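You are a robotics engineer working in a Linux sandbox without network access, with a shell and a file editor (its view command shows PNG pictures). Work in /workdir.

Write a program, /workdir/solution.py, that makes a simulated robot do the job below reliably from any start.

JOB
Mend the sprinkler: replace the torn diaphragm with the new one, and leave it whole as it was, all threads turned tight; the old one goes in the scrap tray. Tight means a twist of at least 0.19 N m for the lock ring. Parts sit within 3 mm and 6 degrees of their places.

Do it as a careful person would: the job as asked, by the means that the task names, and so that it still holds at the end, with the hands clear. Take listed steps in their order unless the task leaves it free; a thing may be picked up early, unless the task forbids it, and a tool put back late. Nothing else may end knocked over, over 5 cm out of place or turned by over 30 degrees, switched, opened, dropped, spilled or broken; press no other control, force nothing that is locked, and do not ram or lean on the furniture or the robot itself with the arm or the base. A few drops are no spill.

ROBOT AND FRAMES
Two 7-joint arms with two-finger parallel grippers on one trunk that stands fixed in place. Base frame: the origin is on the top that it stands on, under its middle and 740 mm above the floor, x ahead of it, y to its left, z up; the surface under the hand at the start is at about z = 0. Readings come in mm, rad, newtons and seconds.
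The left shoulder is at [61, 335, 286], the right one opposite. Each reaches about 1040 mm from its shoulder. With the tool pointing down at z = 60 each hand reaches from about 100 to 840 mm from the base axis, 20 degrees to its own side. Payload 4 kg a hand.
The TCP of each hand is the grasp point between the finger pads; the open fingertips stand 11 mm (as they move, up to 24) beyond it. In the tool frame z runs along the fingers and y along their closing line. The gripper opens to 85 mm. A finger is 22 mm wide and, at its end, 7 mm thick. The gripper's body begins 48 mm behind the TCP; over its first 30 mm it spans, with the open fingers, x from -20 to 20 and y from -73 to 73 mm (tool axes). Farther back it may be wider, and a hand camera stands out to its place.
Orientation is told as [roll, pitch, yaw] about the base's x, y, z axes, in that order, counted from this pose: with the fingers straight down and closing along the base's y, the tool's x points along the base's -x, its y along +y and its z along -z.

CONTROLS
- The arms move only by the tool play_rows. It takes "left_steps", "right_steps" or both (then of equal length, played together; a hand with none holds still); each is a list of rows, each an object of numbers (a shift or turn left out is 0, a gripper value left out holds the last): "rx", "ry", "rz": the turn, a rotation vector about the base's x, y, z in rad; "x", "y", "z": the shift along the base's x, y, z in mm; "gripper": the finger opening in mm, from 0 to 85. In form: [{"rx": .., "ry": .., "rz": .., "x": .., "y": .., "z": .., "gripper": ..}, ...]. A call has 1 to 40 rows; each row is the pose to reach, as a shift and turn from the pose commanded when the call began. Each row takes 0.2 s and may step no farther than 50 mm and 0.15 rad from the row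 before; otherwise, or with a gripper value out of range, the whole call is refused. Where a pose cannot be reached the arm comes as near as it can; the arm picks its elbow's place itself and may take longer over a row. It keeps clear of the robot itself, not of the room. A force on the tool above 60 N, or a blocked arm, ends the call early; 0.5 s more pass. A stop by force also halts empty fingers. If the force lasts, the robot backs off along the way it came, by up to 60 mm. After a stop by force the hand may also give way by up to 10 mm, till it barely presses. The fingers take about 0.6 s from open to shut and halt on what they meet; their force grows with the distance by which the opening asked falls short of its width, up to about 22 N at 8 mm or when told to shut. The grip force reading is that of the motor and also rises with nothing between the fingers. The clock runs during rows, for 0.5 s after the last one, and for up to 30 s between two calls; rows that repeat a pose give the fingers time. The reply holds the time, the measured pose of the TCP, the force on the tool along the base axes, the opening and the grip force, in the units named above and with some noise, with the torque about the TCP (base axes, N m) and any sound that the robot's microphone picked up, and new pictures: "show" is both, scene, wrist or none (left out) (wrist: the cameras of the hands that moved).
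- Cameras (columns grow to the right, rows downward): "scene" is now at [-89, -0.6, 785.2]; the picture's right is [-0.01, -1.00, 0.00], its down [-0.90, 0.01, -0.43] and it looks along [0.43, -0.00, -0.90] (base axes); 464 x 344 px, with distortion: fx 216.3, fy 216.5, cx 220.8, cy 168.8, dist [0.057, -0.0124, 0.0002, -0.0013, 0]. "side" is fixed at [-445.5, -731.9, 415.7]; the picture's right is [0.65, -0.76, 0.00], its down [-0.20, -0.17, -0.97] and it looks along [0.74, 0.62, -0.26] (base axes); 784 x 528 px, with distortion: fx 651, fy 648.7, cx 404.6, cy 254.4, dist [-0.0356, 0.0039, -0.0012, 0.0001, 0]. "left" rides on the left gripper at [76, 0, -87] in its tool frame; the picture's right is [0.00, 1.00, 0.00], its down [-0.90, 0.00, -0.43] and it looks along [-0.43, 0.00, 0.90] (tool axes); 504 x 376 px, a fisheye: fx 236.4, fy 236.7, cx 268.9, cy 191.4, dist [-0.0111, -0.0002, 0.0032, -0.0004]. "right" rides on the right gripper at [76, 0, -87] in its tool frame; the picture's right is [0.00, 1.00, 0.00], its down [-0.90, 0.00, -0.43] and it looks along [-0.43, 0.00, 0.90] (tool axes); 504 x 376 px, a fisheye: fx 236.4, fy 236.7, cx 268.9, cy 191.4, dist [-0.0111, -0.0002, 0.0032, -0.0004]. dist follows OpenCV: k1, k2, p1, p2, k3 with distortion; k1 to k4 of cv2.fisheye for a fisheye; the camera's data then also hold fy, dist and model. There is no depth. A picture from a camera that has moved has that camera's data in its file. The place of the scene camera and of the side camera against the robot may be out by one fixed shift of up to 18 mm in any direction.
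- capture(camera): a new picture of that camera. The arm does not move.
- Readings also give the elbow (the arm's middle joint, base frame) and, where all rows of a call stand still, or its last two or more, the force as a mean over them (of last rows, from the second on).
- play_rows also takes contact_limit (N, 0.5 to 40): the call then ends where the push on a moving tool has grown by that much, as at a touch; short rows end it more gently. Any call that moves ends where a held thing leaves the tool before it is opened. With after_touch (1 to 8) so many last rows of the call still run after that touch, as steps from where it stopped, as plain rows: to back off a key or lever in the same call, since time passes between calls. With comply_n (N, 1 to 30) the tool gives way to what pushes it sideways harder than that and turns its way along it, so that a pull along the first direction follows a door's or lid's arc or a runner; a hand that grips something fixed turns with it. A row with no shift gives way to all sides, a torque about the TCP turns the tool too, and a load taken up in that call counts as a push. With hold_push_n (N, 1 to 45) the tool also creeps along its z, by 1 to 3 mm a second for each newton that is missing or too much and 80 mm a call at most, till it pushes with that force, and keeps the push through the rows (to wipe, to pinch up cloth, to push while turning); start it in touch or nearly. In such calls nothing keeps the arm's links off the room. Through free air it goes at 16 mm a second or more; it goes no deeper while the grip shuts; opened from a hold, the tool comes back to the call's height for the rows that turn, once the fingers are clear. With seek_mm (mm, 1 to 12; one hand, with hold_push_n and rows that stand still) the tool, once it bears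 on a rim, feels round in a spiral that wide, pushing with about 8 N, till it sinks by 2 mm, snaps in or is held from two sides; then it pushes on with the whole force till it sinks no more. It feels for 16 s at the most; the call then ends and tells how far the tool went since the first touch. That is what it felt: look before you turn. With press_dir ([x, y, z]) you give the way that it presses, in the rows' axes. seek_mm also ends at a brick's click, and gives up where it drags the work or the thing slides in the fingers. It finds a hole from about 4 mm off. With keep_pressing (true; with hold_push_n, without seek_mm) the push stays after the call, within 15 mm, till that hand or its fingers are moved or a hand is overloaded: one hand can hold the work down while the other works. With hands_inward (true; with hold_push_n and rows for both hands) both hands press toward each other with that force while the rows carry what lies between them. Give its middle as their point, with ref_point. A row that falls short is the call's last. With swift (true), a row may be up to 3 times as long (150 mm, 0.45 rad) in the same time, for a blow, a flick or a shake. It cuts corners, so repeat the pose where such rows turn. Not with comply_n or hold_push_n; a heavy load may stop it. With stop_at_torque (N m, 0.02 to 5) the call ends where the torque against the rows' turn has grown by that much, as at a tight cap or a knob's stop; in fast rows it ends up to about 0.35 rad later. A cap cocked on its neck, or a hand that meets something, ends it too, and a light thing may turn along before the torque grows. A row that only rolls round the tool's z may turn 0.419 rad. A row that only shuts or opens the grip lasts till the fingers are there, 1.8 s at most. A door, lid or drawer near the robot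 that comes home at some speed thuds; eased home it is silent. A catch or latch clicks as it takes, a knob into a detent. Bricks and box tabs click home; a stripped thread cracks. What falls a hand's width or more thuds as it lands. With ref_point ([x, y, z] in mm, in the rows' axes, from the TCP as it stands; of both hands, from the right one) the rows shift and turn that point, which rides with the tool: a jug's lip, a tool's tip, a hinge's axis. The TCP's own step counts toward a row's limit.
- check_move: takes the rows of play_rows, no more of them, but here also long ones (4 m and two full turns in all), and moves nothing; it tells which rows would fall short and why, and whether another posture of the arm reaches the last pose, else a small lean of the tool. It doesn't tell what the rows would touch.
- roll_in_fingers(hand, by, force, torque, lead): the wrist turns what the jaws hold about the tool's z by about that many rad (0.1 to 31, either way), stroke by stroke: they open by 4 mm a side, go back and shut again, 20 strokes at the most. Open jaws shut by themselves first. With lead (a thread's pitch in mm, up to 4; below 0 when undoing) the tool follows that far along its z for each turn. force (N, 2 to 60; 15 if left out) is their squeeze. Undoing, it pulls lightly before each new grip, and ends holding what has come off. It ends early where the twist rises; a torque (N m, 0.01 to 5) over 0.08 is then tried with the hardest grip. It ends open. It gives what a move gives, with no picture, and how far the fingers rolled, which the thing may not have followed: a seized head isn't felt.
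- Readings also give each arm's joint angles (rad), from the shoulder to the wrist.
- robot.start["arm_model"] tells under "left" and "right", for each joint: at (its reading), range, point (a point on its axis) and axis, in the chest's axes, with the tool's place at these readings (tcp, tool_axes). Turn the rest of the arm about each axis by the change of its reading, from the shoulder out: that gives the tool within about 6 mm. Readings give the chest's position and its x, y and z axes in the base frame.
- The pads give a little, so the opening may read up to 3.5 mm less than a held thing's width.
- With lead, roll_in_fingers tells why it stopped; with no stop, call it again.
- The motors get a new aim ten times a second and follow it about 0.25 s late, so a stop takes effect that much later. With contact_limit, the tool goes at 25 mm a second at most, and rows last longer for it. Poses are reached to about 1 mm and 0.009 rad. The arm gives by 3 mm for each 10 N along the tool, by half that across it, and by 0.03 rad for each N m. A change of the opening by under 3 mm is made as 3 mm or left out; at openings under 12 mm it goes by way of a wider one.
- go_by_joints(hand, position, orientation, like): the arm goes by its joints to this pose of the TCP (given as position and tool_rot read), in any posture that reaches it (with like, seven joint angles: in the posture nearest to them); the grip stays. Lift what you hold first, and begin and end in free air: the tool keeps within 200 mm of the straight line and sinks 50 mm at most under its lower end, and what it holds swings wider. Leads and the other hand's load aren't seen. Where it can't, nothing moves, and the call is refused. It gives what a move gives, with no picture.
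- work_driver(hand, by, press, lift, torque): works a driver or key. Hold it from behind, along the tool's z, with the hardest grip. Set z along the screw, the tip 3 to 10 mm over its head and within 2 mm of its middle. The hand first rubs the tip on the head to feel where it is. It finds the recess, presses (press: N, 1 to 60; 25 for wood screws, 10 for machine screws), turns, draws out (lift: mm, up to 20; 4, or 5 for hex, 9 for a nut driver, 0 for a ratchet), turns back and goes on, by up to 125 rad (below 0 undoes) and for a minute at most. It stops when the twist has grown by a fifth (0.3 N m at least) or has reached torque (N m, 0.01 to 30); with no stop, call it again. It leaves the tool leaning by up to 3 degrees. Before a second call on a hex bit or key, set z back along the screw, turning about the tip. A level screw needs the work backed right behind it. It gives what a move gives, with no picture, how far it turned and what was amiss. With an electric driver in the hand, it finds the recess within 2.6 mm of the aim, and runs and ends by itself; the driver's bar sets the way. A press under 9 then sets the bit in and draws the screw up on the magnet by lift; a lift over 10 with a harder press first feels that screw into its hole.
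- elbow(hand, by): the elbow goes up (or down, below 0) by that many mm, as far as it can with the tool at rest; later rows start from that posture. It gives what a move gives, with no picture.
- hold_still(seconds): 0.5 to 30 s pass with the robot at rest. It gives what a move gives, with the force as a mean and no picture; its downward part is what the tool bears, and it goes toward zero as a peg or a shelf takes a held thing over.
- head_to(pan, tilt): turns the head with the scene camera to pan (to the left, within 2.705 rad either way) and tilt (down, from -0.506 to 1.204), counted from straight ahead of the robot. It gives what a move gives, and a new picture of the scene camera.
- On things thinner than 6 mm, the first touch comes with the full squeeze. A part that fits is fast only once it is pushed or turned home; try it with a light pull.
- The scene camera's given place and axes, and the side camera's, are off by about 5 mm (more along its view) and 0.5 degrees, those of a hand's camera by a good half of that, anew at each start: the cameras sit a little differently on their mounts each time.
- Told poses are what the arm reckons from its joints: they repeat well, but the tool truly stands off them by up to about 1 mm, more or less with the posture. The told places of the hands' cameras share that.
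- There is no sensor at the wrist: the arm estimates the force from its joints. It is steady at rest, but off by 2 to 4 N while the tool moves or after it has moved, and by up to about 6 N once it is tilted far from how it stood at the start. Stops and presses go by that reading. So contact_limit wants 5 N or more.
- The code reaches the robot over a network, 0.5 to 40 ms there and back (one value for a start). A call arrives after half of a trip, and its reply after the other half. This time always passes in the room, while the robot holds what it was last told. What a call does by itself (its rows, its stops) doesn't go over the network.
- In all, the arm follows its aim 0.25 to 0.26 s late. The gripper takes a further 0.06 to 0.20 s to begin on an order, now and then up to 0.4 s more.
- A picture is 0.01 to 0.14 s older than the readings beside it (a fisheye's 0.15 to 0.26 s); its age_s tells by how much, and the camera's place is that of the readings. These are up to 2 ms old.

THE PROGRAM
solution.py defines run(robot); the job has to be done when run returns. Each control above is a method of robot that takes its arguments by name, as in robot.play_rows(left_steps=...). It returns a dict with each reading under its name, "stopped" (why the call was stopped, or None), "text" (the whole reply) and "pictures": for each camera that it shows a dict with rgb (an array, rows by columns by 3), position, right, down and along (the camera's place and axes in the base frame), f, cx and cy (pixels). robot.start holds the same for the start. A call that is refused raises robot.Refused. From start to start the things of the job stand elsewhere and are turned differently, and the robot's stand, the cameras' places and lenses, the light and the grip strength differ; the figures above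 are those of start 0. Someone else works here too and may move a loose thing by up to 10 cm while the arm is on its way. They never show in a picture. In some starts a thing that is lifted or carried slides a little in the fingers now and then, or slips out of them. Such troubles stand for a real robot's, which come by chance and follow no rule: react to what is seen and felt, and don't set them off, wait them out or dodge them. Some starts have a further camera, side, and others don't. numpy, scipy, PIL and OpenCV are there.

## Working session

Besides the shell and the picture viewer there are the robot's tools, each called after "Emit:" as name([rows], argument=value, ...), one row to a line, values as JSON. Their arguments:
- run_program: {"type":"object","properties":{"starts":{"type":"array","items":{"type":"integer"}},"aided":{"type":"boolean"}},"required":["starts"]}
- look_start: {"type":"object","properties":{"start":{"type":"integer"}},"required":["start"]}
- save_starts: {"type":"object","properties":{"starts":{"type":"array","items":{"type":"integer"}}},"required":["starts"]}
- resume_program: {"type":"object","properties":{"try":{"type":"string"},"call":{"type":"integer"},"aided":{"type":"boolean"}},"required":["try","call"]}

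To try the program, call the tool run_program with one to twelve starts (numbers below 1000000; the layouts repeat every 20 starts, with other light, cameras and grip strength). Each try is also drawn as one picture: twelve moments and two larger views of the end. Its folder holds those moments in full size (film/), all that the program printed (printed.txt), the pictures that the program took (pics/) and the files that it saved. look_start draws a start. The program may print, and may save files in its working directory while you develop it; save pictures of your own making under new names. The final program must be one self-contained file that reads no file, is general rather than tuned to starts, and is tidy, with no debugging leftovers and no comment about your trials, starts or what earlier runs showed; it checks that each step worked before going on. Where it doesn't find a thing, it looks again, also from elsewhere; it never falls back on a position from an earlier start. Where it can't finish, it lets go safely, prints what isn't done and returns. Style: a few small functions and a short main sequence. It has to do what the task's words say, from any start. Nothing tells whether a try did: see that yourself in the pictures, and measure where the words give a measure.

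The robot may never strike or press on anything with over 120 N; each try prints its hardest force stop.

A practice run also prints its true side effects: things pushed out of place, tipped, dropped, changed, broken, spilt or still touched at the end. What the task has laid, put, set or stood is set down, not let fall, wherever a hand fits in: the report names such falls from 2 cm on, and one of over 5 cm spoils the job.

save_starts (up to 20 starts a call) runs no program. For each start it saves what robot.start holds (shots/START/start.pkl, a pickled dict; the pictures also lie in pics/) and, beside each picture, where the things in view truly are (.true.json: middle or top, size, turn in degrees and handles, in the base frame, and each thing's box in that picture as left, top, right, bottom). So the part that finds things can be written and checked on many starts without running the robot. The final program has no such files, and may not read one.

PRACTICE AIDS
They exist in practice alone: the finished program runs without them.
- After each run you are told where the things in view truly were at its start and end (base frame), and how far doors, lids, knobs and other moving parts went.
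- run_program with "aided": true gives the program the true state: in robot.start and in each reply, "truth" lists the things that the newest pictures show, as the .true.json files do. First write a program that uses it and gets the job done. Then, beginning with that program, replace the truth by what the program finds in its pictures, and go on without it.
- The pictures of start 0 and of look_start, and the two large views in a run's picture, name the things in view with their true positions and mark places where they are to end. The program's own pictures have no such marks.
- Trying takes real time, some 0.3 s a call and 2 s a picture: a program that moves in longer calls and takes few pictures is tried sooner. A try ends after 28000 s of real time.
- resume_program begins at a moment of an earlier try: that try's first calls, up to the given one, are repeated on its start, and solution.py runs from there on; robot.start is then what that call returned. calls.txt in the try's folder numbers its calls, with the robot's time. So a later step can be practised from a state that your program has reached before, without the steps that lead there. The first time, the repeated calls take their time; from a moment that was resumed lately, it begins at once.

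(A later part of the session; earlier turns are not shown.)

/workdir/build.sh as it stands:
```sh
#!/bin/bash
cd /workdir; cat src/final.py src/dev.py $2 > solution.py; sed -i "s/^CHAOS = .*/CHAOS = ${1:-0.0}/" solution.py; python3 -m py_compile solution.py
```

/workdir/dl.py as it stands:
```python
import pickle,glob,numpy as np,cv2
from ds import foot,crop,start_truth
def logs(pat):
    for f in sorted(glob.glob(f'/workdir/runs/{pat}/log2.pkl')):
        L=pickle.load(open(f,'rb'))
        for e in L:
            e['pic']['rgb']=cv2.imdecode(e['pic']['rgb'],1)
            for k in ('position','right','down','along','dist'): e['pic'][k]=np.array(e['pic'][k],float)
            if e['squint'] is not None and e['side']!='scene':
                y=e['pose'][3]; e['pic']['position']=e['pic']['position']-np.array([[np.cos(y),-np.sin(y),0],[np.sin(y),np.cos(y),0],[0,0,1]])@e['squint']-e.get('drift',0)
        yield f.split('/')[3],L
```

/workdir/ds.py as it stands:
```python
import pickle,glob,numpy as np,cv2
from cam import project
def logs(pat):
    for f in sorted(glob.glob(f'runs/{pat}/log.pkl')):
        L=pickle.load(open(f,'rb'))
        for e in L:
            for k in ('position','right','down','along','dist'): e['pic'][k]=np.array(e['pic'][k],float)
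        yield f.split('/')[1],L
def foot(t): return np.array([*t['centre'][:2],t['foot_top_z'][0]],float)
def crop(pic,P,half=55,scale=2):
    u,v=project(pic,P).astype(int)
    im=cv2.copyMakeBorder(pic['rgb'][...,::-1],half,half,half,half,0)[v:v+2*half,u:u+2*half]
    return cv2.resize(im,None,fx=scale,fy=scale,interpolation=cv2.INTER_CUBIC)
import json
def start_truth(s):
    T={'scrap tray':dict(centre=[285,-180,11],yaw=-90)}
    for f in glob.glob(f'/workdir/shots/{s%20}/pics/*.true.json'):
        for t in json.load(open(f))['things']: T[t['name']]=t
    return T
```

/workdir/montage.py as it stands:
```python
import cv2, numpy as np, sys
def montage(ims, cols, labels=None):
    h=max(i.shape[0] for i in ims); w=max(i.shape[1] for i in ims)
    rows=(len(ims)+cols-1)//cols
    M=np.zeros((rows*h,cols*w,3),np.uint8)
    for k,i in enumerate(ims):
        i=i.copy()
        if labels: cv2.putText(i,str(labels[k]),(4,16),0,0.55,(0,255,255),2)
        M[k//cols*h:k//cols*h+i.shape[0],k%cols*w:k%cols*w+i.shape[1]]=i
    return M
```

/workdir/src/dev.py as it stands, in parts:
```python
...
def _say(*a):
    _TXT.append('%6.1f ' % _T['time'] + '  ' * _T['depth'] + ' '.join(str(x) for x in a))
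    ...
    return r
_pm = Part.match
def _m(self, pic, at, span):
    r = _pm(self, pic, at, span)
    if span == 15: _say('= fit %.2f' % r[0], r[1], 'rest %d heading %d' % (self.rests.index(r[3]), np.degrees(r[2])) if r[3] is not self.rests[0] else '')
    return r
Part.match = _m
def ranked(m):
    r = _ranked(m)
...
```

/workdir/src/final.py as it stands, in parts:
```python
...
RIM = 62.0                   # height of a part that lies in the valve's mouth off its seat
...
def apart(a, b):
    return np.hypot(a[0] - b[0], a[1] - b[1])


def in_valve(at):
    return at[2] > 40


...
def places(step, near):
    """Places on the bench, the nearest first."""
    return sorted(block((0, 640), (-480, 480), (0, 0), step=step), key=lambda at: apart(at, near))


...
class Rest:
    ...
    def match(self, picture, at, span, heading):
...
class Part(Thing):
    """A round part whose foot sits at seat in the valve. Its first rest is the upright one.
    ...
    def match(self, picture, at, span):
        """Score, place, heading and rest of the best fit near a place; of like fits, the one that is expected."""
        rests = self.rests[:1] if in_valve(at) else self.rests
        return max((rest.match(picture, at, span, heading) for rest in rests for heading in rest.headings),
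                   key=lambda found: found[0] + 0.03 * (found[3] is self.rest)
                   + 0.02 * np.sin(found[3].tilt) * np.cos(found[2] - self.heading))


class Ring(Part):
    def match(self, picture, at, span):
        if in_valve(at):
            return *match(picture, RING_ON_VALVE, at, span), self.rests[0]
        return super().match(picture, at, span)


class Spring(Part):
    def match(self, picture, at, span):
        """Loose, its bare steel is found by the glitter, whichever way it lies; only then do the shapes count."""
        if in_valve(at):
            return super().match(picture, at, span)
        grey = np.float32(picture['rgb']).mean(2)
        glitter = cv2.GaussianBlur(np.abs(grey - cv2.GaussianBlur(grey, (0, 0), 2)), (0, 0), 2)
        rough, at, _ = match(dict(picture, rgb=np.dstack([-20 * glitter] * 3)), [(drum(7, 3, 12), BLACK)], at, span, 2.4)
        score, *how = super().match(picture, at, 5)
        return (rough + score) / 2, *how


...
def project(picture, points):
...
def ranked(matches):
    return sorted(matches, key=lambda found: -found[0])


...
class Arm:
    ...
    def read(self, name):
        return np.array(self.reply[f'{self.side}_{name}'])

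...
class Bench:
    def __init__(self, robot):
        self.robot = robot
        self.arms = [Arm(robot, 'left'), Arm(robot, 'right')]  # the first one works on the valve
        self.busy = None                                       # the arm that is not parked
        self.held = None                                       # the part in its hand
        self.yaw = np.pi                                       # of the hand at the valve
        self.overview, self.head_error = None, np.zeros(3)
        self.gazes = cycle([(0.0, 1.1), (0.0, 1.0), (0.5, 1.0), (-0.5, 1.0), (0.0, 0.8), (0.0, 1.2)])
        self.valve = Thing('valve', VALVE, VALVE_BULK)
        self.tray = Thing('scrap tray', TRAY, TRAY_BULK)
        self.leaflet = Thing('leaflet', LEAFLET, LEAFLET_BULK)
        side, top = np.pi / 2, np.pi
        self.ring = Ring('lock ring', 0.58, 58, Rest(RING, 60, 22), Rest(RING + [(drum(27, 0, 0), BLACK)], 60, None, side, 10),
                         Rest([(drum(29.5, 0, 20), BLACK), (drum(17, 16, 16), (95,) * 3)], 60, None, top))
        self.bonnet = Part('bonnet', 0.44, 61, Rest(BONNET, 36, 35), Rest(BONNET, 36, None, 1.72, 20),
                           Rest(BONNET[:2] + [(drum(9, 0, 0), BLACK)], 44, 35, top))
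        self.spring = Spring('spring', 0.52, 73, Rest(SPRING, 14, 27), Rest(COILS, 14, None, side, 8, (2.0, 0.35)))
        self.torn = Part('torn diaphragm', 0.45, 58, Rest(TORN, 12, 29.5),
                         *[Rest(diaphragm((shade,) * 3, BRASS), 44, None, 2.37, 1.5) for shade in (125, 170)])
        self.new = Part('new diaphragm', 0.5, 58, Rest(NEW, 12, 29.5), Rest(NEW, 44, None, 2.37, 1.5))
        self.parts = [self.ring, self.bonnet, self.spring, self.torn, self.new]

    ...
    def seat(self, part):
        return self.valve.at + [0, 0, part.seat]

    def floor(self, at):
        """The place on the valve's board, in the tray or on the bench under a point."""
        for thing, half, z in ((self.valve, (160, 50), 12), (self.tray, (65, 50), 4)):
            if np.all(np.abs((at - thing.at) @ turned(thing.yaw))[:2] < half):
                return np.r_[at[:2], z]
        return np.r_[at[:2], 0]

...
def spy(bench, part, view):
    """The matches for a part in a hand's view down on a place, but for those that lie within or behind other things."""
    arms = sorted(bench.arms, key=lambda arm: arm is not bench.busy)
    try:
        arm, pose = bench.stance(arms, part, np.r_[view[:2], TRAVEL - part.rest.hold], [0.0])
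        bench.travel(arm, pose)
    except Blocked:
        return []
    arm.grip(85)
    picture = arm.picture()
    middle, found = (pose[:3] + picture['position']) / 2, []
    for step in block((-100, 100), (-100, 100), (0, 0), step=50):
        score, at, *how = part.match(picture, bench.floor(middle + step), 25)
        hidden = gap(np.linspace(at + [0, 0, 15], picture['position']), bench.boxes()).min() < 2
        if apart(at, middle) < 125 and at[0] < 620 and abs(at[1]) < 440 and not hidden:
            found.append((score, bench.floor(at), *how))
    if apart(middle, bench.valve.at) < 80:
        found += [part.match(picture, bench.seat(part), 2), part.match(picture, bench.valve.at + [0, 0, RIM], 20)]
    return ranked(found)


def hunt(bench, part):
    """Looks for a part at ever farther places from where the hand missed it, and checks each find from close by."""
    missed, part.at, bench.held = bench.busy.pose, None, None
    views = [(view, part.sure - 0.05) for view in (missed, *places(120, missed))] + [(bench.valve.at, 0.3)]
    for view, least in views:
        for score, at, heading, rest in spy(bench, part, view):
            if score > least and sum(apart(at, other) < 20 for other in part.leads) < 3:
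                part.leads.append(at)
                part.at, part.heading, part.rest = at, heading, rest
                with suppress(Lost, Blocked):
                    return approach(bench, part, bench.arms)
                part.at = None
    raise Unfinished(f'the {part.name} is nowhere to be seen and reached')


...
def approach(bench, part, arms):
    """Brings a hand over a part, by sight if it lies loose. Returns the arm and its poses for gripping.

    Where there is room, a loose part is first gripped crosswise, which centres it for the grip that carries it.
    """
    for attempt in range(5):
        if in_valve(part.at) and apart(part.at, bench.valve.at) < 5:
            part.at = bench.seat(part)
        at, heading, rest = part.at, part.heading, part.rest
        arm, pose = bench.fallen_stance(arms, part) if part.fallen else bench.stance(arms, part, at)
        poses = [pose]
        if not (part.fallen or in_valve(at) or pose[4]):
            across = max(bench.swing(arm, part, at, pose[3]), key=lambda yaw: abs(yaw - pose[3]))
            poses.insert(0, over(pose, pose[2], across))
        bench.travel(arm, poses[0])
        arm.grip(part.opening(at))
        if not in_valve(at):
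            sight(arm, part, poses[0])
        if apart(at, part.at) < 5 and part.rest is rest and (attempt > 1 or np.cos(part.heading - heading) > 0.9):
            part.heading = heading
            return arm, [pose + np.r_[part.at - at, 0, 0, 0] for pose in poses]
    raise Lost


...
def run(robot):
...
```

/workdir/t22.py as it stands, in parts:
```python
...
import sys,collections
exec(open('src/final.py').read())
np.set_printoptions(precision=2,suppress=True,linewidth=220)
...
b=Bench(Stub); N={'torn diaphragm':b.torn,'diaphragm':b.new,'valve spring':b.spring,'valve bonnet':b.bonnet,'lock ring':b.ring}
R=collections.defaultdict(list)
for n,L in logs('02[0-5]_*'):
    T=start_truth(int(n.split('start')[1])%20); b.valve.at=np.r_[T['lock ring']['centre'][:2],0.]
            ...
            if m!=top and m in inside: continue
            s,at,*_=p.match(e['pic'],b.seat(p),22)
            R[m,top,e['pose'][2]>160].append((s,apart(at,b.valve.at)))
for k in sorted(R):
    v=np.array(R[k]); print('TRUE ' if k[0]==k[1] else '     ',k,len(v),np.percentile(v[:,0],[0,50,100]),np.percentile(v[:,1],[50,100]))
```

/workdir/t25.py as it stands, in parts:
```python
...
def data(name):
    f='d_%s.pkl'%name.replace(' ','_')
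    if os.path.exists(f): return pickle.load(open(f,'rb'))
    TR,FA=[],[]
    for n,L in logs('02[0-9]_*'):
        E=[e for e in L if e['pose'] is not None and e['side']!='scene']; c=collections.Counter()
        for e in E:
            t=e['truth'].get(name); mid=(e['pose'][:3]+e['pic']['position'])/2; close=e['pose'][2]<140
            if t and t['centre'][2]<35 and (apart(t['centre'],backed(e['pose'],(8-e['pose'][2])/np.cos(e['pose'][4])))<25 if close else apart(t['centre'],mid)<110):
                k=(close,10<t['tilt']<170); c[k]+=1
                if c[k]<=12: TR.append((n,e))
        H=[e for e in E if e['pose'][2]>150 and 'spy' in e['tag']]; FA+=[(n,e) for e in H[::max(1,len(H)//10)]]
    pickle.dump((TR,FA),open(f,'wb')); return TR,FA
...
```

```bash
cd /workdir && cp src/final.py /tmp/f.py && python3 - <<'P'
s=open('/tmp/f.py').read()
s=s.replace('''        if in_valve(at):
            return super().match(picture, at, span)
        grey''','''        grey''')
open('/tmp/f.py','w').write(s)
t=open('t22.py').read().replace("src/final.py","/tmp/f.py").replace("02[0-5]_*","02[0-9]_*").replace("s,at,*_=p.match(e['pic'],b.seat(p),22)","""if m in('diaphragm','valve bonnet','lock ring') or top=='lock ring' or len(R[m,top,e['pose'][2]>160])>15: continue
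            s,at,*_=ranked([p.match(e['pic'],b.seat(p),2),p.match(e['pic'],b.valve.at+[0,0,RIM],20)])[0] if e['pose'][2]>160 else p.match(e['pic'],b.seat(p),15)""")
open('t22b.py','w').write(t.replace("for k in sorted(R):","for k in sorted(k for k in R if R[k]):"))
P
time python3 t22b.py
```

```text
      ('torn diaphragm', 'diaphragm', np.False_) 16 [0.15 0.17 0.22] [15.34 22.57]
      ('torn diaphragm', 'diaphragm', np.True_) 9 [0.18 0.18 0.2 ] [18.25 26.93]
      ('torn diaphragm', 'empty', np.False_) 1 [0.2 0.2 0.2] [12.8 12.8]
      ('torn diaphragm', 'empty', np.True_) 12 [0.16 0.19 0.22] [14.95 25.87]
TRUE  ('torn diaphragm', 'torn diaphragm', np.False_) 2 [0.54 0.59 0.63] [2.16 2.5 ]
TRUE  ('torn diaphragm', 'torn diaphragm', np.True_) 15 [0.52 0.59 0.65] [ 1.79 17.48]
      ('torn diaphragm', 'valve bonnet', np.False_) 13 [0.18 0.2  0.25] [12.15 19.3 ]
      ('torn diaphragm', 'valve spring', np.False_) 12 [0.16 0.21 0.25] [15.74 18.61]
      ('valve spring', 'diaphragm', np.False_) 16 [0.24 0.29 0.36] [25.39 33.74]
      ('valve spring', 'diaphragm', np.True_) 9 [0.25 0.32 0.37] [ 9.4  34.28]
      ('valve spring', 'empty', np.False_) 1 [0.59 0.59 0.59] [0.95 0.95]
      ('valve spring', 'empty', np.True_) 12 [0.28 0.33 0.4 ] [30.95 35.98]
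      ('valve spring', 'torn diaphragm', np.False_) 2 [0.27 0.3  0.33] [14.42 25.25]
      ('valve spring', 'torn diaphragm', np.True_) 15 [0.27 0.39 0.43] [16.36 30.94]
      ('valve spring', 'valve bonnet', np.False_) 12 [0.38 0.44 0.62] [16.02 33.23]
TRUE  ('valve spring', 'valve spring', np.False_) 12 [0.55 0.63 0.68] [0.95 3.2 ]
TRUE  ('valve spring', 'valve spring', np.True_) 5 [0.38 0.42 0.45] [ 4.51 15.86]
real	0m13.647s
user	0m13.527s
sys	0m0.280s
```

```bash
cd /workdir && cp /tmp/f.py src/final.py && python3 - <<'P'
s=open('src/final.py').read()
def rep(a,b,n=1):
    global s
    assert s.count(a)==n,(s.count(a),a)
    s=s.replace(a,b)
rep('"""Loose, its bare steel is found by the glitter, whichever way it lies; only then do the shapes count."""','"""Its bare steel is found by the glitter, whichever way it lies; only then do the shapes count."""')
rep('''    views = [(view, part.sure - 0.05) for view in (missed, *places(120, missed))] + [(bench.valve.at, 0.3)]
    for view, least in views:
''','''    for view in (missed, *places(120, missed)):
''')
rep("if score > least and sum(","if score > part.sure - 0.05 and sum(")
rep("Part('torn diaphragm', 0.45,","Part('torn diaphragm', 0.42,")
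rep('''        if apart(at, part.at) < 5 and part.rest is rest and (attempt > 1 or np.cos(part.heading - heading) > 0.9):
            part.heading = heading
''','''        if apart(at, part.at) < 5 and (attempt > 1 or part.rest is rest and np.cos(part.heading - heading) > 0.9):
            part.heading, part.rest = heading, rest
''')
rep('''        score, at, *how = part.match(picture, bench.floor(middle + step), 25)
''','''        score, at, *how = part.match(picture, bench.floor(middle + step), 25)
''')
open('src/final.py','w').write(s)
d=open('src/dev.py').read()
d=d.replace('''_pm = Part.match
def _m(self, pic, at, span):
    r = _pm(self, pic, at, span)
    if span == 15: _say('= fit %.2f' % r[0], r[1], 'rest %d heading %d' % (self.rests.index(r[3]), np.degrees(r[2])) if r[3] is not self.rests[0] else '')
    return r
Part.match = _m
''','''def _mw(_pm):
    def _m(self, pic, at, span):
        r = _pm(self, pic, at, span)
        if span == 15 and traceback.extract_stack()[-2].name == 'sight': _say('= fit %.2f' % r[0], r[1], 'rest %d heading %d' % (self.rests.index(r[3]), np.degrees(r[2])) if r[3] is not self.rests[0] else '')
        return r
    return _m
for _c in (Part, Ring, Spring): _c.match = _mw(_c.match)
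''')
open('src/dev.py','w').write(d)
P
./build.sh 0.15
```

```text
(no output)
```

Emit:
run_program(starts=[23,34,47,30,39,35], aided=true)

```text
start 23: the program ran to its end; ended at 832 s after 442 calls; force stops 0; side effects: none; picture: runs/029_start23/film.png
truly, at the start (base frame, mm): diaphragm middle [230.0, 127.0, 11.0], turned 146.0 degrees; valve bonnet middle [420.0, 40.0, 80.0], turned 180.0 degrees; lock ring middle [420.0, 40.0, 60.0], turned 180.0 degrees; valve scrap top [220.0, -85.0, 4.0], turned 180.0 degrees; leaflet middle [538.0, -237.0, 133.0], turned 172.0 degrees; scrap tray middle [220.0, -85.0, 11.0], turned 180.0 degrees
truly, at the end (base frame, mm): diaphragm middle [230.0, 127.0, 11.0], turned 146.0 degrees; valve bonnet middle [765.0, -158.0, 19.0], turned -68.0 degrees; lock ring middle [410.0, 169.0, 10.0], turned 135.0 degrees; torn diaphragm middle [420.0, 40.0, 69.0], turned 180.0 degrees; valve scrap top [220.0, -85.0, 4.0], turned 180.0 degrees
Stopped: the bonnet is nowhere to be seen and reached. Not done: lay the bonnet aside; lay the spring aside; put the torn diaphragm in the tray; fit the new diaphragm; fit the spring; fit the bonnet; screw the lock ring tight

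start 34: the program ran to its end; ended at 635 s after 355 calls; force stops 0; side effects: none; picture: runs/029_start34/film.png
truly, at the start (base frame, mm): diaphragm middle [402.0, 147.0, 11.0], turned 45.0 degrees; valve bonnet middle [260.0, 120.0, 80.0], turned -90.0 degrees; lock ring middle [260.0, 120.0, 60.0], turned -90.0 degrees; valve scrap top [385.0, -80.0, 4.0], turned -90.0 degrees; leaflet middle [597.0, 97.0, 133.0], turned -85.0 degrees; scrap tray middle [385.0, -80.0, 11.0], turned -90.0 degrees
truly, at the end (base frame, mm): diaphragm middle [402.0, 147.0, 11.0], turned 45.0 degrees; valve bonnet middle [259.0, 120.0, 79.0], turned -90.0 degrees; lock ring middle [254.0, 127.0, 82.0], turned -137.0 degrees; valve scrap top [385.0, -80.0, 4.0], turned -90.0 degrees; long divider middle [331.0, -810.0, 24.0], turned -90.0 degrees; long divider middle [298.0, -810.0, 24.0], turned -90.0 degrees; short divider middle [265.0, -810.0, 24.0], turned -90.0 degrees; short divider middle [232.0, -810.0, 24.0], turned -90.0 degrees; slotted block middle [265.0, -810.0, 9.0], turned -90.0 degrees; name plate middle [199.0, -810.0, 25.0], turned -90.0 degrees
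Stopped: the lock ring is nowhere to be seen and reached. Not done: lay the lock ring aside; lay the bonnet aside; lay the spring aside; put the torn diaphragm in the tray; fit the new diaphragm; fit the spring; fit the bonnet; screw the lock ring tight

start 47: the program ran to its end; ended at 887 s after 495 calls; force stops 0; side effects: none; picture: runs/029_start47/film.png
truly, at the start (base frame, mm): diaphragm middle [108.0, -150.0, 11.0], turned 24.0 degrees; valve bonnet middle [160.0, 70.0, 80.0], turned -90.0 degrees; lock ring middle [160.0, 70.0, 60.0], turned -90.0 degrees; valve scrap top [245.0, -157.0, 4.0], turned 92.0 degrees; leaflet middle [477.0, 46.0, 133.0], turned -101.0 degrees; scrap tray middle [245.0, -157.0, 11.0], turned 92.0 degrees
truly, at the end (base frame, mm): diaphragm middle [93.0, 4.0, 17.0], turned -82.0 degrees; valve bonnet middle [280.0, -21.0, 19.0], turned -90.0 degrees; lock ring middle [300.0, 80.0, 10.0], turned -121.0 degrees; torn diaphragm middle [245.0, -155.0, 15.0], turned -90.0 degrees; valve scrap top [245.0, -157.0, 4.0], turned 92.0 degrees
Stopped: the new diaphragm is nowhere to be seen and reached. Not done: fit the new diaphragm; fit the spring; fit the bonnet; screw the lock ring tight

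start 30: the program ran to its end; ended at 574 s after 367 calls; force stops 0; side effects: none; picture: runs/029_start30/film.png
truly, at the start (base frame, mm): diaphragm middle [200.0, -131.0, 11.0], turned -171.0 degrees; valve bonnet middle [260.0, 70.0, 80.0], turned -90.0 degrees; lock ring middle [260.0, 70.0, 60.0], turned -90.0 degrees; valve scrap top [385.0, -130.0, 4.0], turned -90.0 degrees; leaflet middle [574.0, 204.0, 133.0], turned -87.0 degrees; scrap tray middle [385.0, -130.0, 11.0], turned -90.0 degrees
truly, at the end (base frame, mm): diaphragm middle [260.0, 71.0, 69.0], turned 33.0 degrees; valve bonnet middle [260.0, 70.0, 80.0], turned -90.0 degrees; lock ring middle [260.0, 70.0, 60.0], turned 43.0 degrees; torn diaphragm middle [384.0, -130.0, 15.0], turned -58.0 degrees; valve scrap top [385.0, -130.0, 4.0], turned -90.0 degrees

start 39: the program ran to its end; ended at 1545 s after 866 calls; force stops 0; side effects: none; picture: runs/029_start39/film.png
truly, at the start (base frame, mm): diaphragm middle [134.0, -149.0, 11.0], turned -151.0 degrees; valve bonnet middle [210.0, 70.0, 80.0], turned -90.0 degrees; lock ring middle [210.0, 70.0, 60.0], turned -90.0 degrees; valve scrap top [335.0, -130.0, 4.0], turned -90.0 degrees; leaflet middle [441.0, 188.0, 133.0], turned -73.0 degrees; scrap tray middle [335.0, -130.0, 11.0], turned -90.0 degrees
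truly, at the end (base frame, mm): 
Stopped: the spring is nowhere to be seen and reached. Not done: fit the spring; fit the bonnet; screw the lock ring tight

start 35: the program ran to its end; ended at 863 s after 491 calls; force stops 0; side effects: none; picture: runs/029_start35/film.png
truly, at the start (base frame, mm): diaphragm middle [158.0, -123.0, 11.0], turned 76.0 degrees; valve bonnet middle [260.0, 120.0, 80.0], turned -90.0 degrees; lock ring middle [260.0, 120.0, 60.0], turned -90.0 degrees; valve scrap top [385.0, -80.0, 4.0], turned -90.0 degrees; leaflet middle [538.0, 216.0, 133.0], turned -87.0 degrees; scrap tray middle [385.0, -80.0, 11.0], turned -90.0 degrees
truly, at the end (base frame, mm): diaphragm middle [176.0, -26.0, 10.0], turned 72.0 degrees; valve bonnet middle [380.0, 200.0, 19.0], turned -91.0 degrees; lock ring middle [381.0, 100.0, 10.0], turned -123.0 degrees; torn diaphragm middle [384.0, -80.0, 15.0], turned -70.0 degrees; valve scrap top [385.0, -80.0, 4.0], turned -90.0 degrees; long divider middle [331.0, -810.0, 24.0], turned -90.0 degrees; long divider middle [298.0, -810.0, 24.0], turned -90.0 degrees; short divider middle [265.0, -810.0, 24.0], turned -90.0 degrees; short divider middle [232.0, -810.0, 24.0], turned -90.0 degrees; slotted block middle [265.0, -810.0, 9.0], turned -90.0 degrees; name plate middle [199.0, -810.0, 25.0], turned -90.0 degrees
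Stopped: the new diaphragm is nowhere to be seen and reached. Not done: fit the new diaphragm; fit the spring; fit the bonnet; screw the lock ring tight
```

```bash
cd /workdir; for s in 23 34 47 39 35; do echo == $s; python3 tr.py 029_start$s 150 | grep -v "^ *[0-9.]* lower\|= take\|NOTE" | awk '/DROP/{f=1} f' | cut -c1-150 | head -34; grep -c "Blocked" runs/029_start$s/trace.txt; done
```

```text
== 23
184.7 DROP lock ring
187.1 !! lower Lost
  202.5 = fit 0.82 [410.17 168.91 0.] P8 #101 rin[410, 169, 0]
  202.5 hunt 1 views 0.83 last ['0.83'] 0.83,[409.69 169.07 0.],0.00,tilt0)  P8 #101 rin[410, 169, 0]
202.5 bring bonnet
216.4 DROP bonnet
219.2 !! lower Lost
  282.1 = fit 0.27 [546.53 -46.41 0.] rest 1 heading 150 P16 #161 bon[765, -158, -11]/100
  282.1 hunt 7 views 0.40 last ['0.40'] 0.40,[542.86 -33.48 0.],4.71,tilt98)  P16 #161 bon[765, -158, -11]/100
  392.3 = fit 0.26 [562.3 -45.93 0.] rest 1 heading 29 P25 #226 bon[765, -158, -11]/100
818.5 !! bring Unfinished the bonnet is nowhere to be seen and reached
0
== 34
170.7 DROP lock ring
172.9 !! lower Lost
  521.4 hunt 32 views 0.50 last ['0.09'] 0.09,[617.75 353.66 0.],6.02,tilt90)  P38 #289 rin[254, 127, 56]/35
624.0 !! bring Unfinished the lock ring is nowhere to be seen and reached
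1
== 47
277.7 DROP new diaphragm
280.8 !! lower Lost
0
== 39
172.4 DROP lock ring
174.4 !! lower Lost
  197.0 = fit 0.80 [207.34 -226.62 0.] rest 2 heading 0 P8 #100 -
  197.0 hunt 1 views 0.77 last ['0.77'] 0.77,[207.41 -225.75 0.],0.00,tilt180)  P8 #100 -
197.0 bring bonnet
216.8 DROP bonnet
219.1 !! lower Lost
  232.5 = fit 0.83 [330.35 41.56 0.] P10 #128 -
  232.5 hunt 1 views 0.81 last ['0.81'] 0.81,[329.93 41.67 0.],0.00,tilt0)  P10 #128 -
232.5 bring spring
  256.9 = fit 0.82 [341.3 -22.1 0.] P11 #147 -
256.9 bring torn diaphragm scrap tray
  285.2 = fit 0.80 [333.89 -129.41 4.] P13 #172 -
285.2 bring new diaphragm valve
  293.8 = fit 0.87 [133.67 -148.16 0.] P14 #179 -
  320.2 = fit 0.64 [209.87 71.53 58.] P15 #197 -
320.2 bring spring valve
  326.4 = fit 0.81 [339.57 -22.33 0.] P16 #204 -
337.5 DROP spring
339.9 !! lower Lost
  370.8 = fit 0.57 [292.56 -21.27 0.] rest 1 heading 344 P18 #232 -
  393.0 = fit 0.60 [285.91 -18.15 0.] rest 1 heading 330 P19 #244 -
  401.4 = fit 0.56 [286.01 -14.34 0.] rest 1 heading 14 P20 #251 -
  401.4 hunt 1 views 0.84 last ['0.84'] 0.84,[288.12 -16.71 0.],0.00,tilt0)  P20 #251 -
  408.8 = fit 0.56 [287.9 -15.5 0.] rest 1 heading 255 P21 #258 -
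  416.4 = fit 0.74 [288.22 -16.51 0.] P22 #265 -
  436.8 = fit 0.59 [292.67 -21.86 0.] rest 1 heading 330 P23 #277 -
  458.7 = fit 0.60 [291.31 -15.45 0.] rest 1 heading 45 P24 #289 -
  467.8 = fit 0.56 [285.2 -16.02 0.] rest 1 heading 45 P25 #296 -
467.8 !! take Lost
  490.6 = fit 0.61 [289.67 -21.31 0.] rest 1 heading 330 P27 #309 -
  498.8 = fit 0.59 [285.49 -18.65 0.] rest 1 heading 330 P28 #316 -
  498.8 hunt 1 views 0.86 last ['0.86'] 0.86,[286.88 -17.09 0.],0.00,tilt0)  P28 #316 -
  507.2 = fit 0.57 [285.42 -14.41 0.] rest 1 heading 14 P29 #323 -
3
== 35
282.7 DROP new diaphragm
286.2 !! lower Lost
  304.6 = fit 0.49 [177.58 -28.33 0.] rest 1 heading 150 P14 #183 dia[176, -26, -19]/136
  304.6 hunt 1 views 0.47 last ['0.47'] 0.47,[177.63 -26.48 0.],2.62,tilt135)  P14 #183 dia[176, -26, -19]/136
852.1 !! bring Unfinished the new diaphragm is nowhere to be seen and reached
1Traceback (most recent call last):
  File "/workdir/tr.py", line 17, in <module>
    if hunting and s.startswith('= best'): views.append(s.split('(')[1].split(',')[0]); best=s; continue
                                                        ~~~~~~~~~~~~^^^
IndexError: list index out of range
```

```bash
cd /workdir && grep -l "left the tool" runs/*/{trace,printed,calls}.txt 2>/dev/null | grep -v "02[469]_" | head -20; ls runs | wc -l; grep -h -B2 -A3 "STOP.*the held\|left the tool" runs/02[0-38]_*/trace.txt runs/019*/trace.txt | cut -c1-210 | head -60
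```

```text
runs/018_start18/printed.txt
runs/018_start2/printed.txt
70
 325.6   = take (left,0.00)
 325.6   lower  left new diaphragm [259.9  120.03  58.  ]
 327.4     . #202   STOP the held thing left th [244.1  20.3 164.6] yaw 2.042 w 0.0 F [ 1.  -1.9 -0.8] Tz 0.0
 327.4   !! lower Lost 
 327.4   hunt  new diaphragm
 331.0     POSTURE 0.55 [ 1.15  0.31  0.15  2.   -0.06  0.83  0.07] [ 0.72  0.34 -0.4   1.99  0.17  0.84 -0.17] left
--
 220.6     lower  left spring [160. -20.   0.] 0.00
 223.3       NOTE play_rows ['heard: thud']
 223.3       . #120   STOP the held thing left th [159.4 -19.8 164.6] yaw 2.451 w 0.0 F [0.6 1.2 0.6] Tz 0.24
 224.4     !! lower Lost 
 224.4   !! lay_aside Lost 
 224.4   hunt  spring
--
1866.0   lower  left torn diaphragm [ 220. -120.    0.] 0.95
1871.2     POSTURE 0.60 [ 1.74  0.55  0.23  1.67  0.28  0.98 -1.83] [ 1.34  0.58 -0.38  1.66  0.62  1.1  -2.12] left
1875.7     . #942 [6]  STOP the held thing left th [ 192.4 -122.8   36.4] yaw -3.023 w 0.0 F [ 1.5 -0.5 -1.3] Tz 0.22
1877.0   !! lower Lost 
1877.0 !! lay_aside Lost 
1877.0 Traceback (most recent call last):
```

```bash
cd /workdir && grep -h -B3 -A6 "left the tool" runs/018_start18/printed.txt runs/018_start2/printed.txt | cut -c1-200 | head -50; grep -l "thud" runs/*/*.txt | cut -d/ -f2 | sort -u | tr '\n' ' '; ls runs | tr '\n' ' '
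```

```text
stroke 2.4 False [110.5 -30.1  99. ] [-0.8 -2.   3.4] [ 0.19 -0.18  0.01]
   NOTE play 438.5 [110.2 -29.8  97.8] ['stops so far: 1, the hardest at 60 N']
   NOTE play 440.4 [109.5 -30.2  97.3] ['stops so far: 1, the hardest at 60 N']
   NOTE play 441.4 [109.8 -30.   97.7] ['stops so far: 1, the hardest at 60 N', 'stopped in row 2 (left hand): the held thing left the tool; the commanded pose is now the measured one']
   NOTE play 443.4 [110.  -30.2  97.5] ['stops so far: 1, the hardest at 60 N']
stroke 3.3 False [110.  -30.2  97.5] [ 0.5 -1.5  0.3] [0.26 0.18 0.1 ]
   NOTE play 444.9 [109.6 -30.3  97.5] ['stops so far: 1, the hardest at 60 N']
   NOTE play 446.8 [109.4 -30.2  97.3] ['stops so far: 1, the hardest at 60 N']
   NOTE play 448.7 [110.1 -29.8  99.4] ['stops so far: 1, the hardest at 60 N', 'stopped in row 2 (left hand): the held thing left the tool; the commanded pose is now the measured one']
   NOTE play 450.6 [109.7 -30.   99.1] ['stops so far: 1, the hardest at 60 N']
stroke 4.2 False [109.7 -30.   99.1] [ 0.2 -0.9  2.9] [-0.22  0.03  0.02]
   NOTE play 452.3 [110.  -29.6  98.5] ['stops so far: 1, the hardest at 60 N']
   NOTE play 454.2 [110.2 -30.1  97.8] ['stops so far: 1, the hardest at 60 N']
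   NOTE play 456.1 [111.1 -33.9 101.2] ['stops so far: 1, the hardest at 60 N']
   NOTE play 458.5 [109.1 -36.5 105.9] ['stops so far: 1, the hardest at 60 N']
--
   NOTE play 491.7 [110.1 -29.8  96.1] ['stops so far: 1, the hardest at 60 N']
   NOTE play 493.6 [110.  -29.5  96.1] ['stops so far: 1, the hardest at 60 N']
   NOTE play 495.4 [108.5 -23.6  97.5] ['stops so far: 1, the hardest at 60 N']
   NOTE play 497.1 [109.6 -29.4  96. ] ['stops so far: 1, the hardest at 60 N', 'stopped in row 7 (left hand): the held thing left the tool; the commanded pose is now the measured one']
stroke 9.53 True [109.6 -29.4  96. ] [-0.6 -0.1  2.5] [-0.08  0.04  0.08]
   NOTE play 497.8 [109.5 -29.5  95.8] ['stops so far: 1, the hardest at 60 N']
  creep 2.36 0.08   NOTE play 498.5 [109.5 -29.5  95.8] ['stops so far: 1, the hardest at 60 N']
  creep 2.335 0.05   NOTE play 499.2 [109.6 -29.5  95.8] ['stops so far: 1, the hardest at 60 N']
  creep 2.318 0.08   NOTE play 499.9 [109.6 -29.5  95.8] ['stops so far: 1, the hardest at 60 N']
  creep 2.301 0.09   NOTE play 501.4 [109.7 -29.4  95.7] ['stops so far: 1, the hardest at 60 N']
   NOTE play 503.3 [109.8 -29.1  96.1] ['stops so far: 1, the hardest at 60 N']
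   NOTE play 505.1 [107.4 -23.2  97.9] ['stops so far: 1, the hardest at 60 N']
   NOTE play 507.0 [109.7 -29.2  95.9] ['stops so far: 1, the hardest at 60 N', 'stopped in row 7 (left hand): the held thing left the tool; the commanded pose is now the measured one']
stroke 10.51 True [109.7 -29.2  95.9] [-0.1 -2.4  0.3] [0.14 0.02 0.06]
   NOTE play 508.5 [109.9 -29.2  95.9] ['stops so far: 1, the hardest at 60 N']
   NOTE play 510.4 [109.9 -29.3  96.1] ['stops so far: 1, the hardest at 60 N']
   NOTE play 512.2 [107.6 -23.2  97.3] ['stops so far: 1, the hardest at 60 N']
   NOTE play 514.1 [109.1 -29.7  96.5] ['stops so far: 1, the hardest at 60 N']
stroke 11.41 False [109.1 -29.7  96.5] [-1.6 -2.7  2.3] [0.06 0.07 0.13]
--
   NOTE play 523.3 [108.7 -30.9  96.1] ['stops so far: 1, the hardest at 60 N']
   NOTE play 525.3 [109.4 -29.9  94.8] ['stops so far: 1, the hardest at 60 N']
   NOTE play 527.1 [107.4 -22.7  96.9] ['stops so far: 1, the hardest at 60 N']
   NOTE play 528.8 [109.8 -29.3  94.5] ['stops so far: 1, the hardest at 60 N', 'stopped in row 7 (left hand): the held thing left the tool; the commanded pose is now the measured one']
stroke 13.18 True [109.8 -29.3  94.5] [-0.7 -2.   2.1] [ 0.16  0.06 -0.06]
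   NOTE play 529.5 [109.7 -29.2  94.7] ['stops so far: 1, the hardest at 60 N']
  creep 2.329 -0.08   NOTE play 530.2 [109.7 -29.2  94.7] ['stops so far: 1, the hardest at 60 N']
  creep 2.304 -0.03   NOTE play 531.5 [109.7 -29.1  94.6] ['stops so far: 1, the hardest at 60 N']
   NOTE play 533.4 [109.6 -29.7  94.5] ['stops so far: 1, the hardest at 60 N']
   NOTE play 535.2 [108.5 -23.8  95.7] ['stops so far: 1, the hardest at 60 N']
   NOTE play 537.1 [109.3 -29.6  94.8] ['stops so far: 1, the hardest at 60 N', 'stopped in row 7 (left hand): the held thing left the tool; the commanded pose is now the measured one']
stroke 14.12 True [109.3 -29.6  94.8] [-1.9  0.   2. ] [-0.14 -0.12  0.  ]
   NOTE play 538.6 [109.7 -29.4  95. ] ['stops so far: 1, the hardest at 60 N']
   NOTE play 540.5 [109.2 -29.5  95.1] ['stops so far: 1, the hardest at 60 N']
018_start18 024_start23 024_start30 026_start23 026_start41 028_start34 029_start23 029_start35 029_start39 029_start47 002_start1 003_start1 004_start1 005_start1 006_start1 007_start1 008_start1 009_start1 010_start1 011_start1 012_start1 013_start1 014_start16 014_start18 015_start1 016_start12 016_start5 017_start12 017_start5 018_start0 018_start11 018_start13 018_start16 018_start17 018_start18 018_start2 018_start3 018_start6 018_start8 019_start1 019_start2 019_start9 020_start1 020_start4 021_start0 021_start12 021_start16 021_start18 021_start4 021_start7 022_start20 022_start30 022_start34 022_start35 022_start38 022_start39 023_start30 024_start23 024_start30 025_start23 025_start41 025_start47 026_start23 026_start30 026_start41 026_start47 027_start23 027_start34 027_start41 027_start47 028_start23 028_start34 028_start41 028_start47 029_start23 029_start30 029_start34 029_start35 029_start39 029_start47 
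```

```bash
cd /workdir && python3 - <<'P'
from dl import *
from montage import montage
exec(open('src/final.py').read())
ims=[]
def add(run,ks,at):
    L=dict(logs(run))[run]
    for k in ks:
        e=L[k]; im=e['pic']['rgb'][...,::-1].copy()
        u,v=project(e['pic'],np.array(at,float)); u,v=int(np.clip(u,75,429)),int(np.clip(v,75,301))
        im=cv2.resize(im[v-75:v+75,u-75:u+75],(240,240)); cv2.putText(im,'%s:%d z%d l%.2f'%(run[-2:],k,e['pose'][2],e['pose'][4]),(2,14),0,.5,(0,0,255)); ims.append(im)
add('029_start39',(17,18,19,20,21,22,23,24,25,26),(288,-17,7))
add('029_start35',(13,14),(176,-26,10)); add('029_start47',(13,14,15),(93,4,17)); add('029_start34',(7,8),(254,127,82))
cv2.imwrite('v/a.png',montage(ims,5))
P
grep -n "^ *4[0-9][0-9]\.\|^ *5[0-9][0-9]\." runs/029_start39/trace.txt | grep "take\|lower\|hunt\|\. #" | cut -c1-150 | head -40
```

```text
156: 401.4   = hunt (left,([292.05 -13.09  29.49   3.35  -0.35   0.  ]))
157: 401.4   take  spring (left,right)
177: 467.8   !! take Lost 
178: 467.8   hunt  spring
187: 498.8   = hunt (left,([291.2  -21.01  29.49   2.75  -0.35   0.  ]))
188: 498.8   take  spring (left,right)
198: 524.9     . #339 [10]   [292.2 -15.3  29.5] yaw -2.932 w 37.6 F [ 1.3  0.2 -0.7] Tz 0.28
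199: 528.6   = take (left,0.95)
201: 528.6     lower  left spring [340. -20.   0.] 0.95
202: 528.6     !! lower Blocked no room for a hand at the spring
203: 528.6     lower  left spring [120. -80.   0.] 0.95
204: 528.6     !! lower Blocked no room for a hand at the spring
205: 528.6     lower  left spring [ 220. -140.    0.] 0.95
207: 545.4       . #349 [6]   [ 229.8 -142.9   26.2] yaw -0.351 w 13.7 F [ 1.9 -0.2  0.4] Tz 0.26
208: 545.4     = lower -3.50
211: 548.2         . #351    [ 247.6 -149.5   77.8] yaw -0.351 w 37.6 F [ 0.9  0.  -1.7] Tz 0.15
214: 549.2   take  spring (left,right)
218: 560.0     . #362 [10]   [ 216.1 -139.1   26.1] yaw -0.806 w 37.6 F [0.9 0.4 0.1] Tz 0.27
219: 564.4   = take (left,0.88)
221: 564.4     lower  left spring [340. -20.   0.] 0.88
223: 584.5       . #372 [6]   [335.7 -27.3  25.5] yaw -2.086 w 13.7 F [1.1 1.4 0. ] Tz 0.32
224: 584.5     = lower -3.83
227: 587.1         . #374    [325.4 -44.6  78.3] yaw -2.091 w 37.6 F [ 0.7  1.  -0.2] Tz 0.21
230: 588.1   take  spring (left,right)
235: 597.9     . #385 [10]   [337.5 -21.7  27.1] yaw -1.946 w 37.6 F [ 1.   0.7 -0.7] Tz 0.19
```

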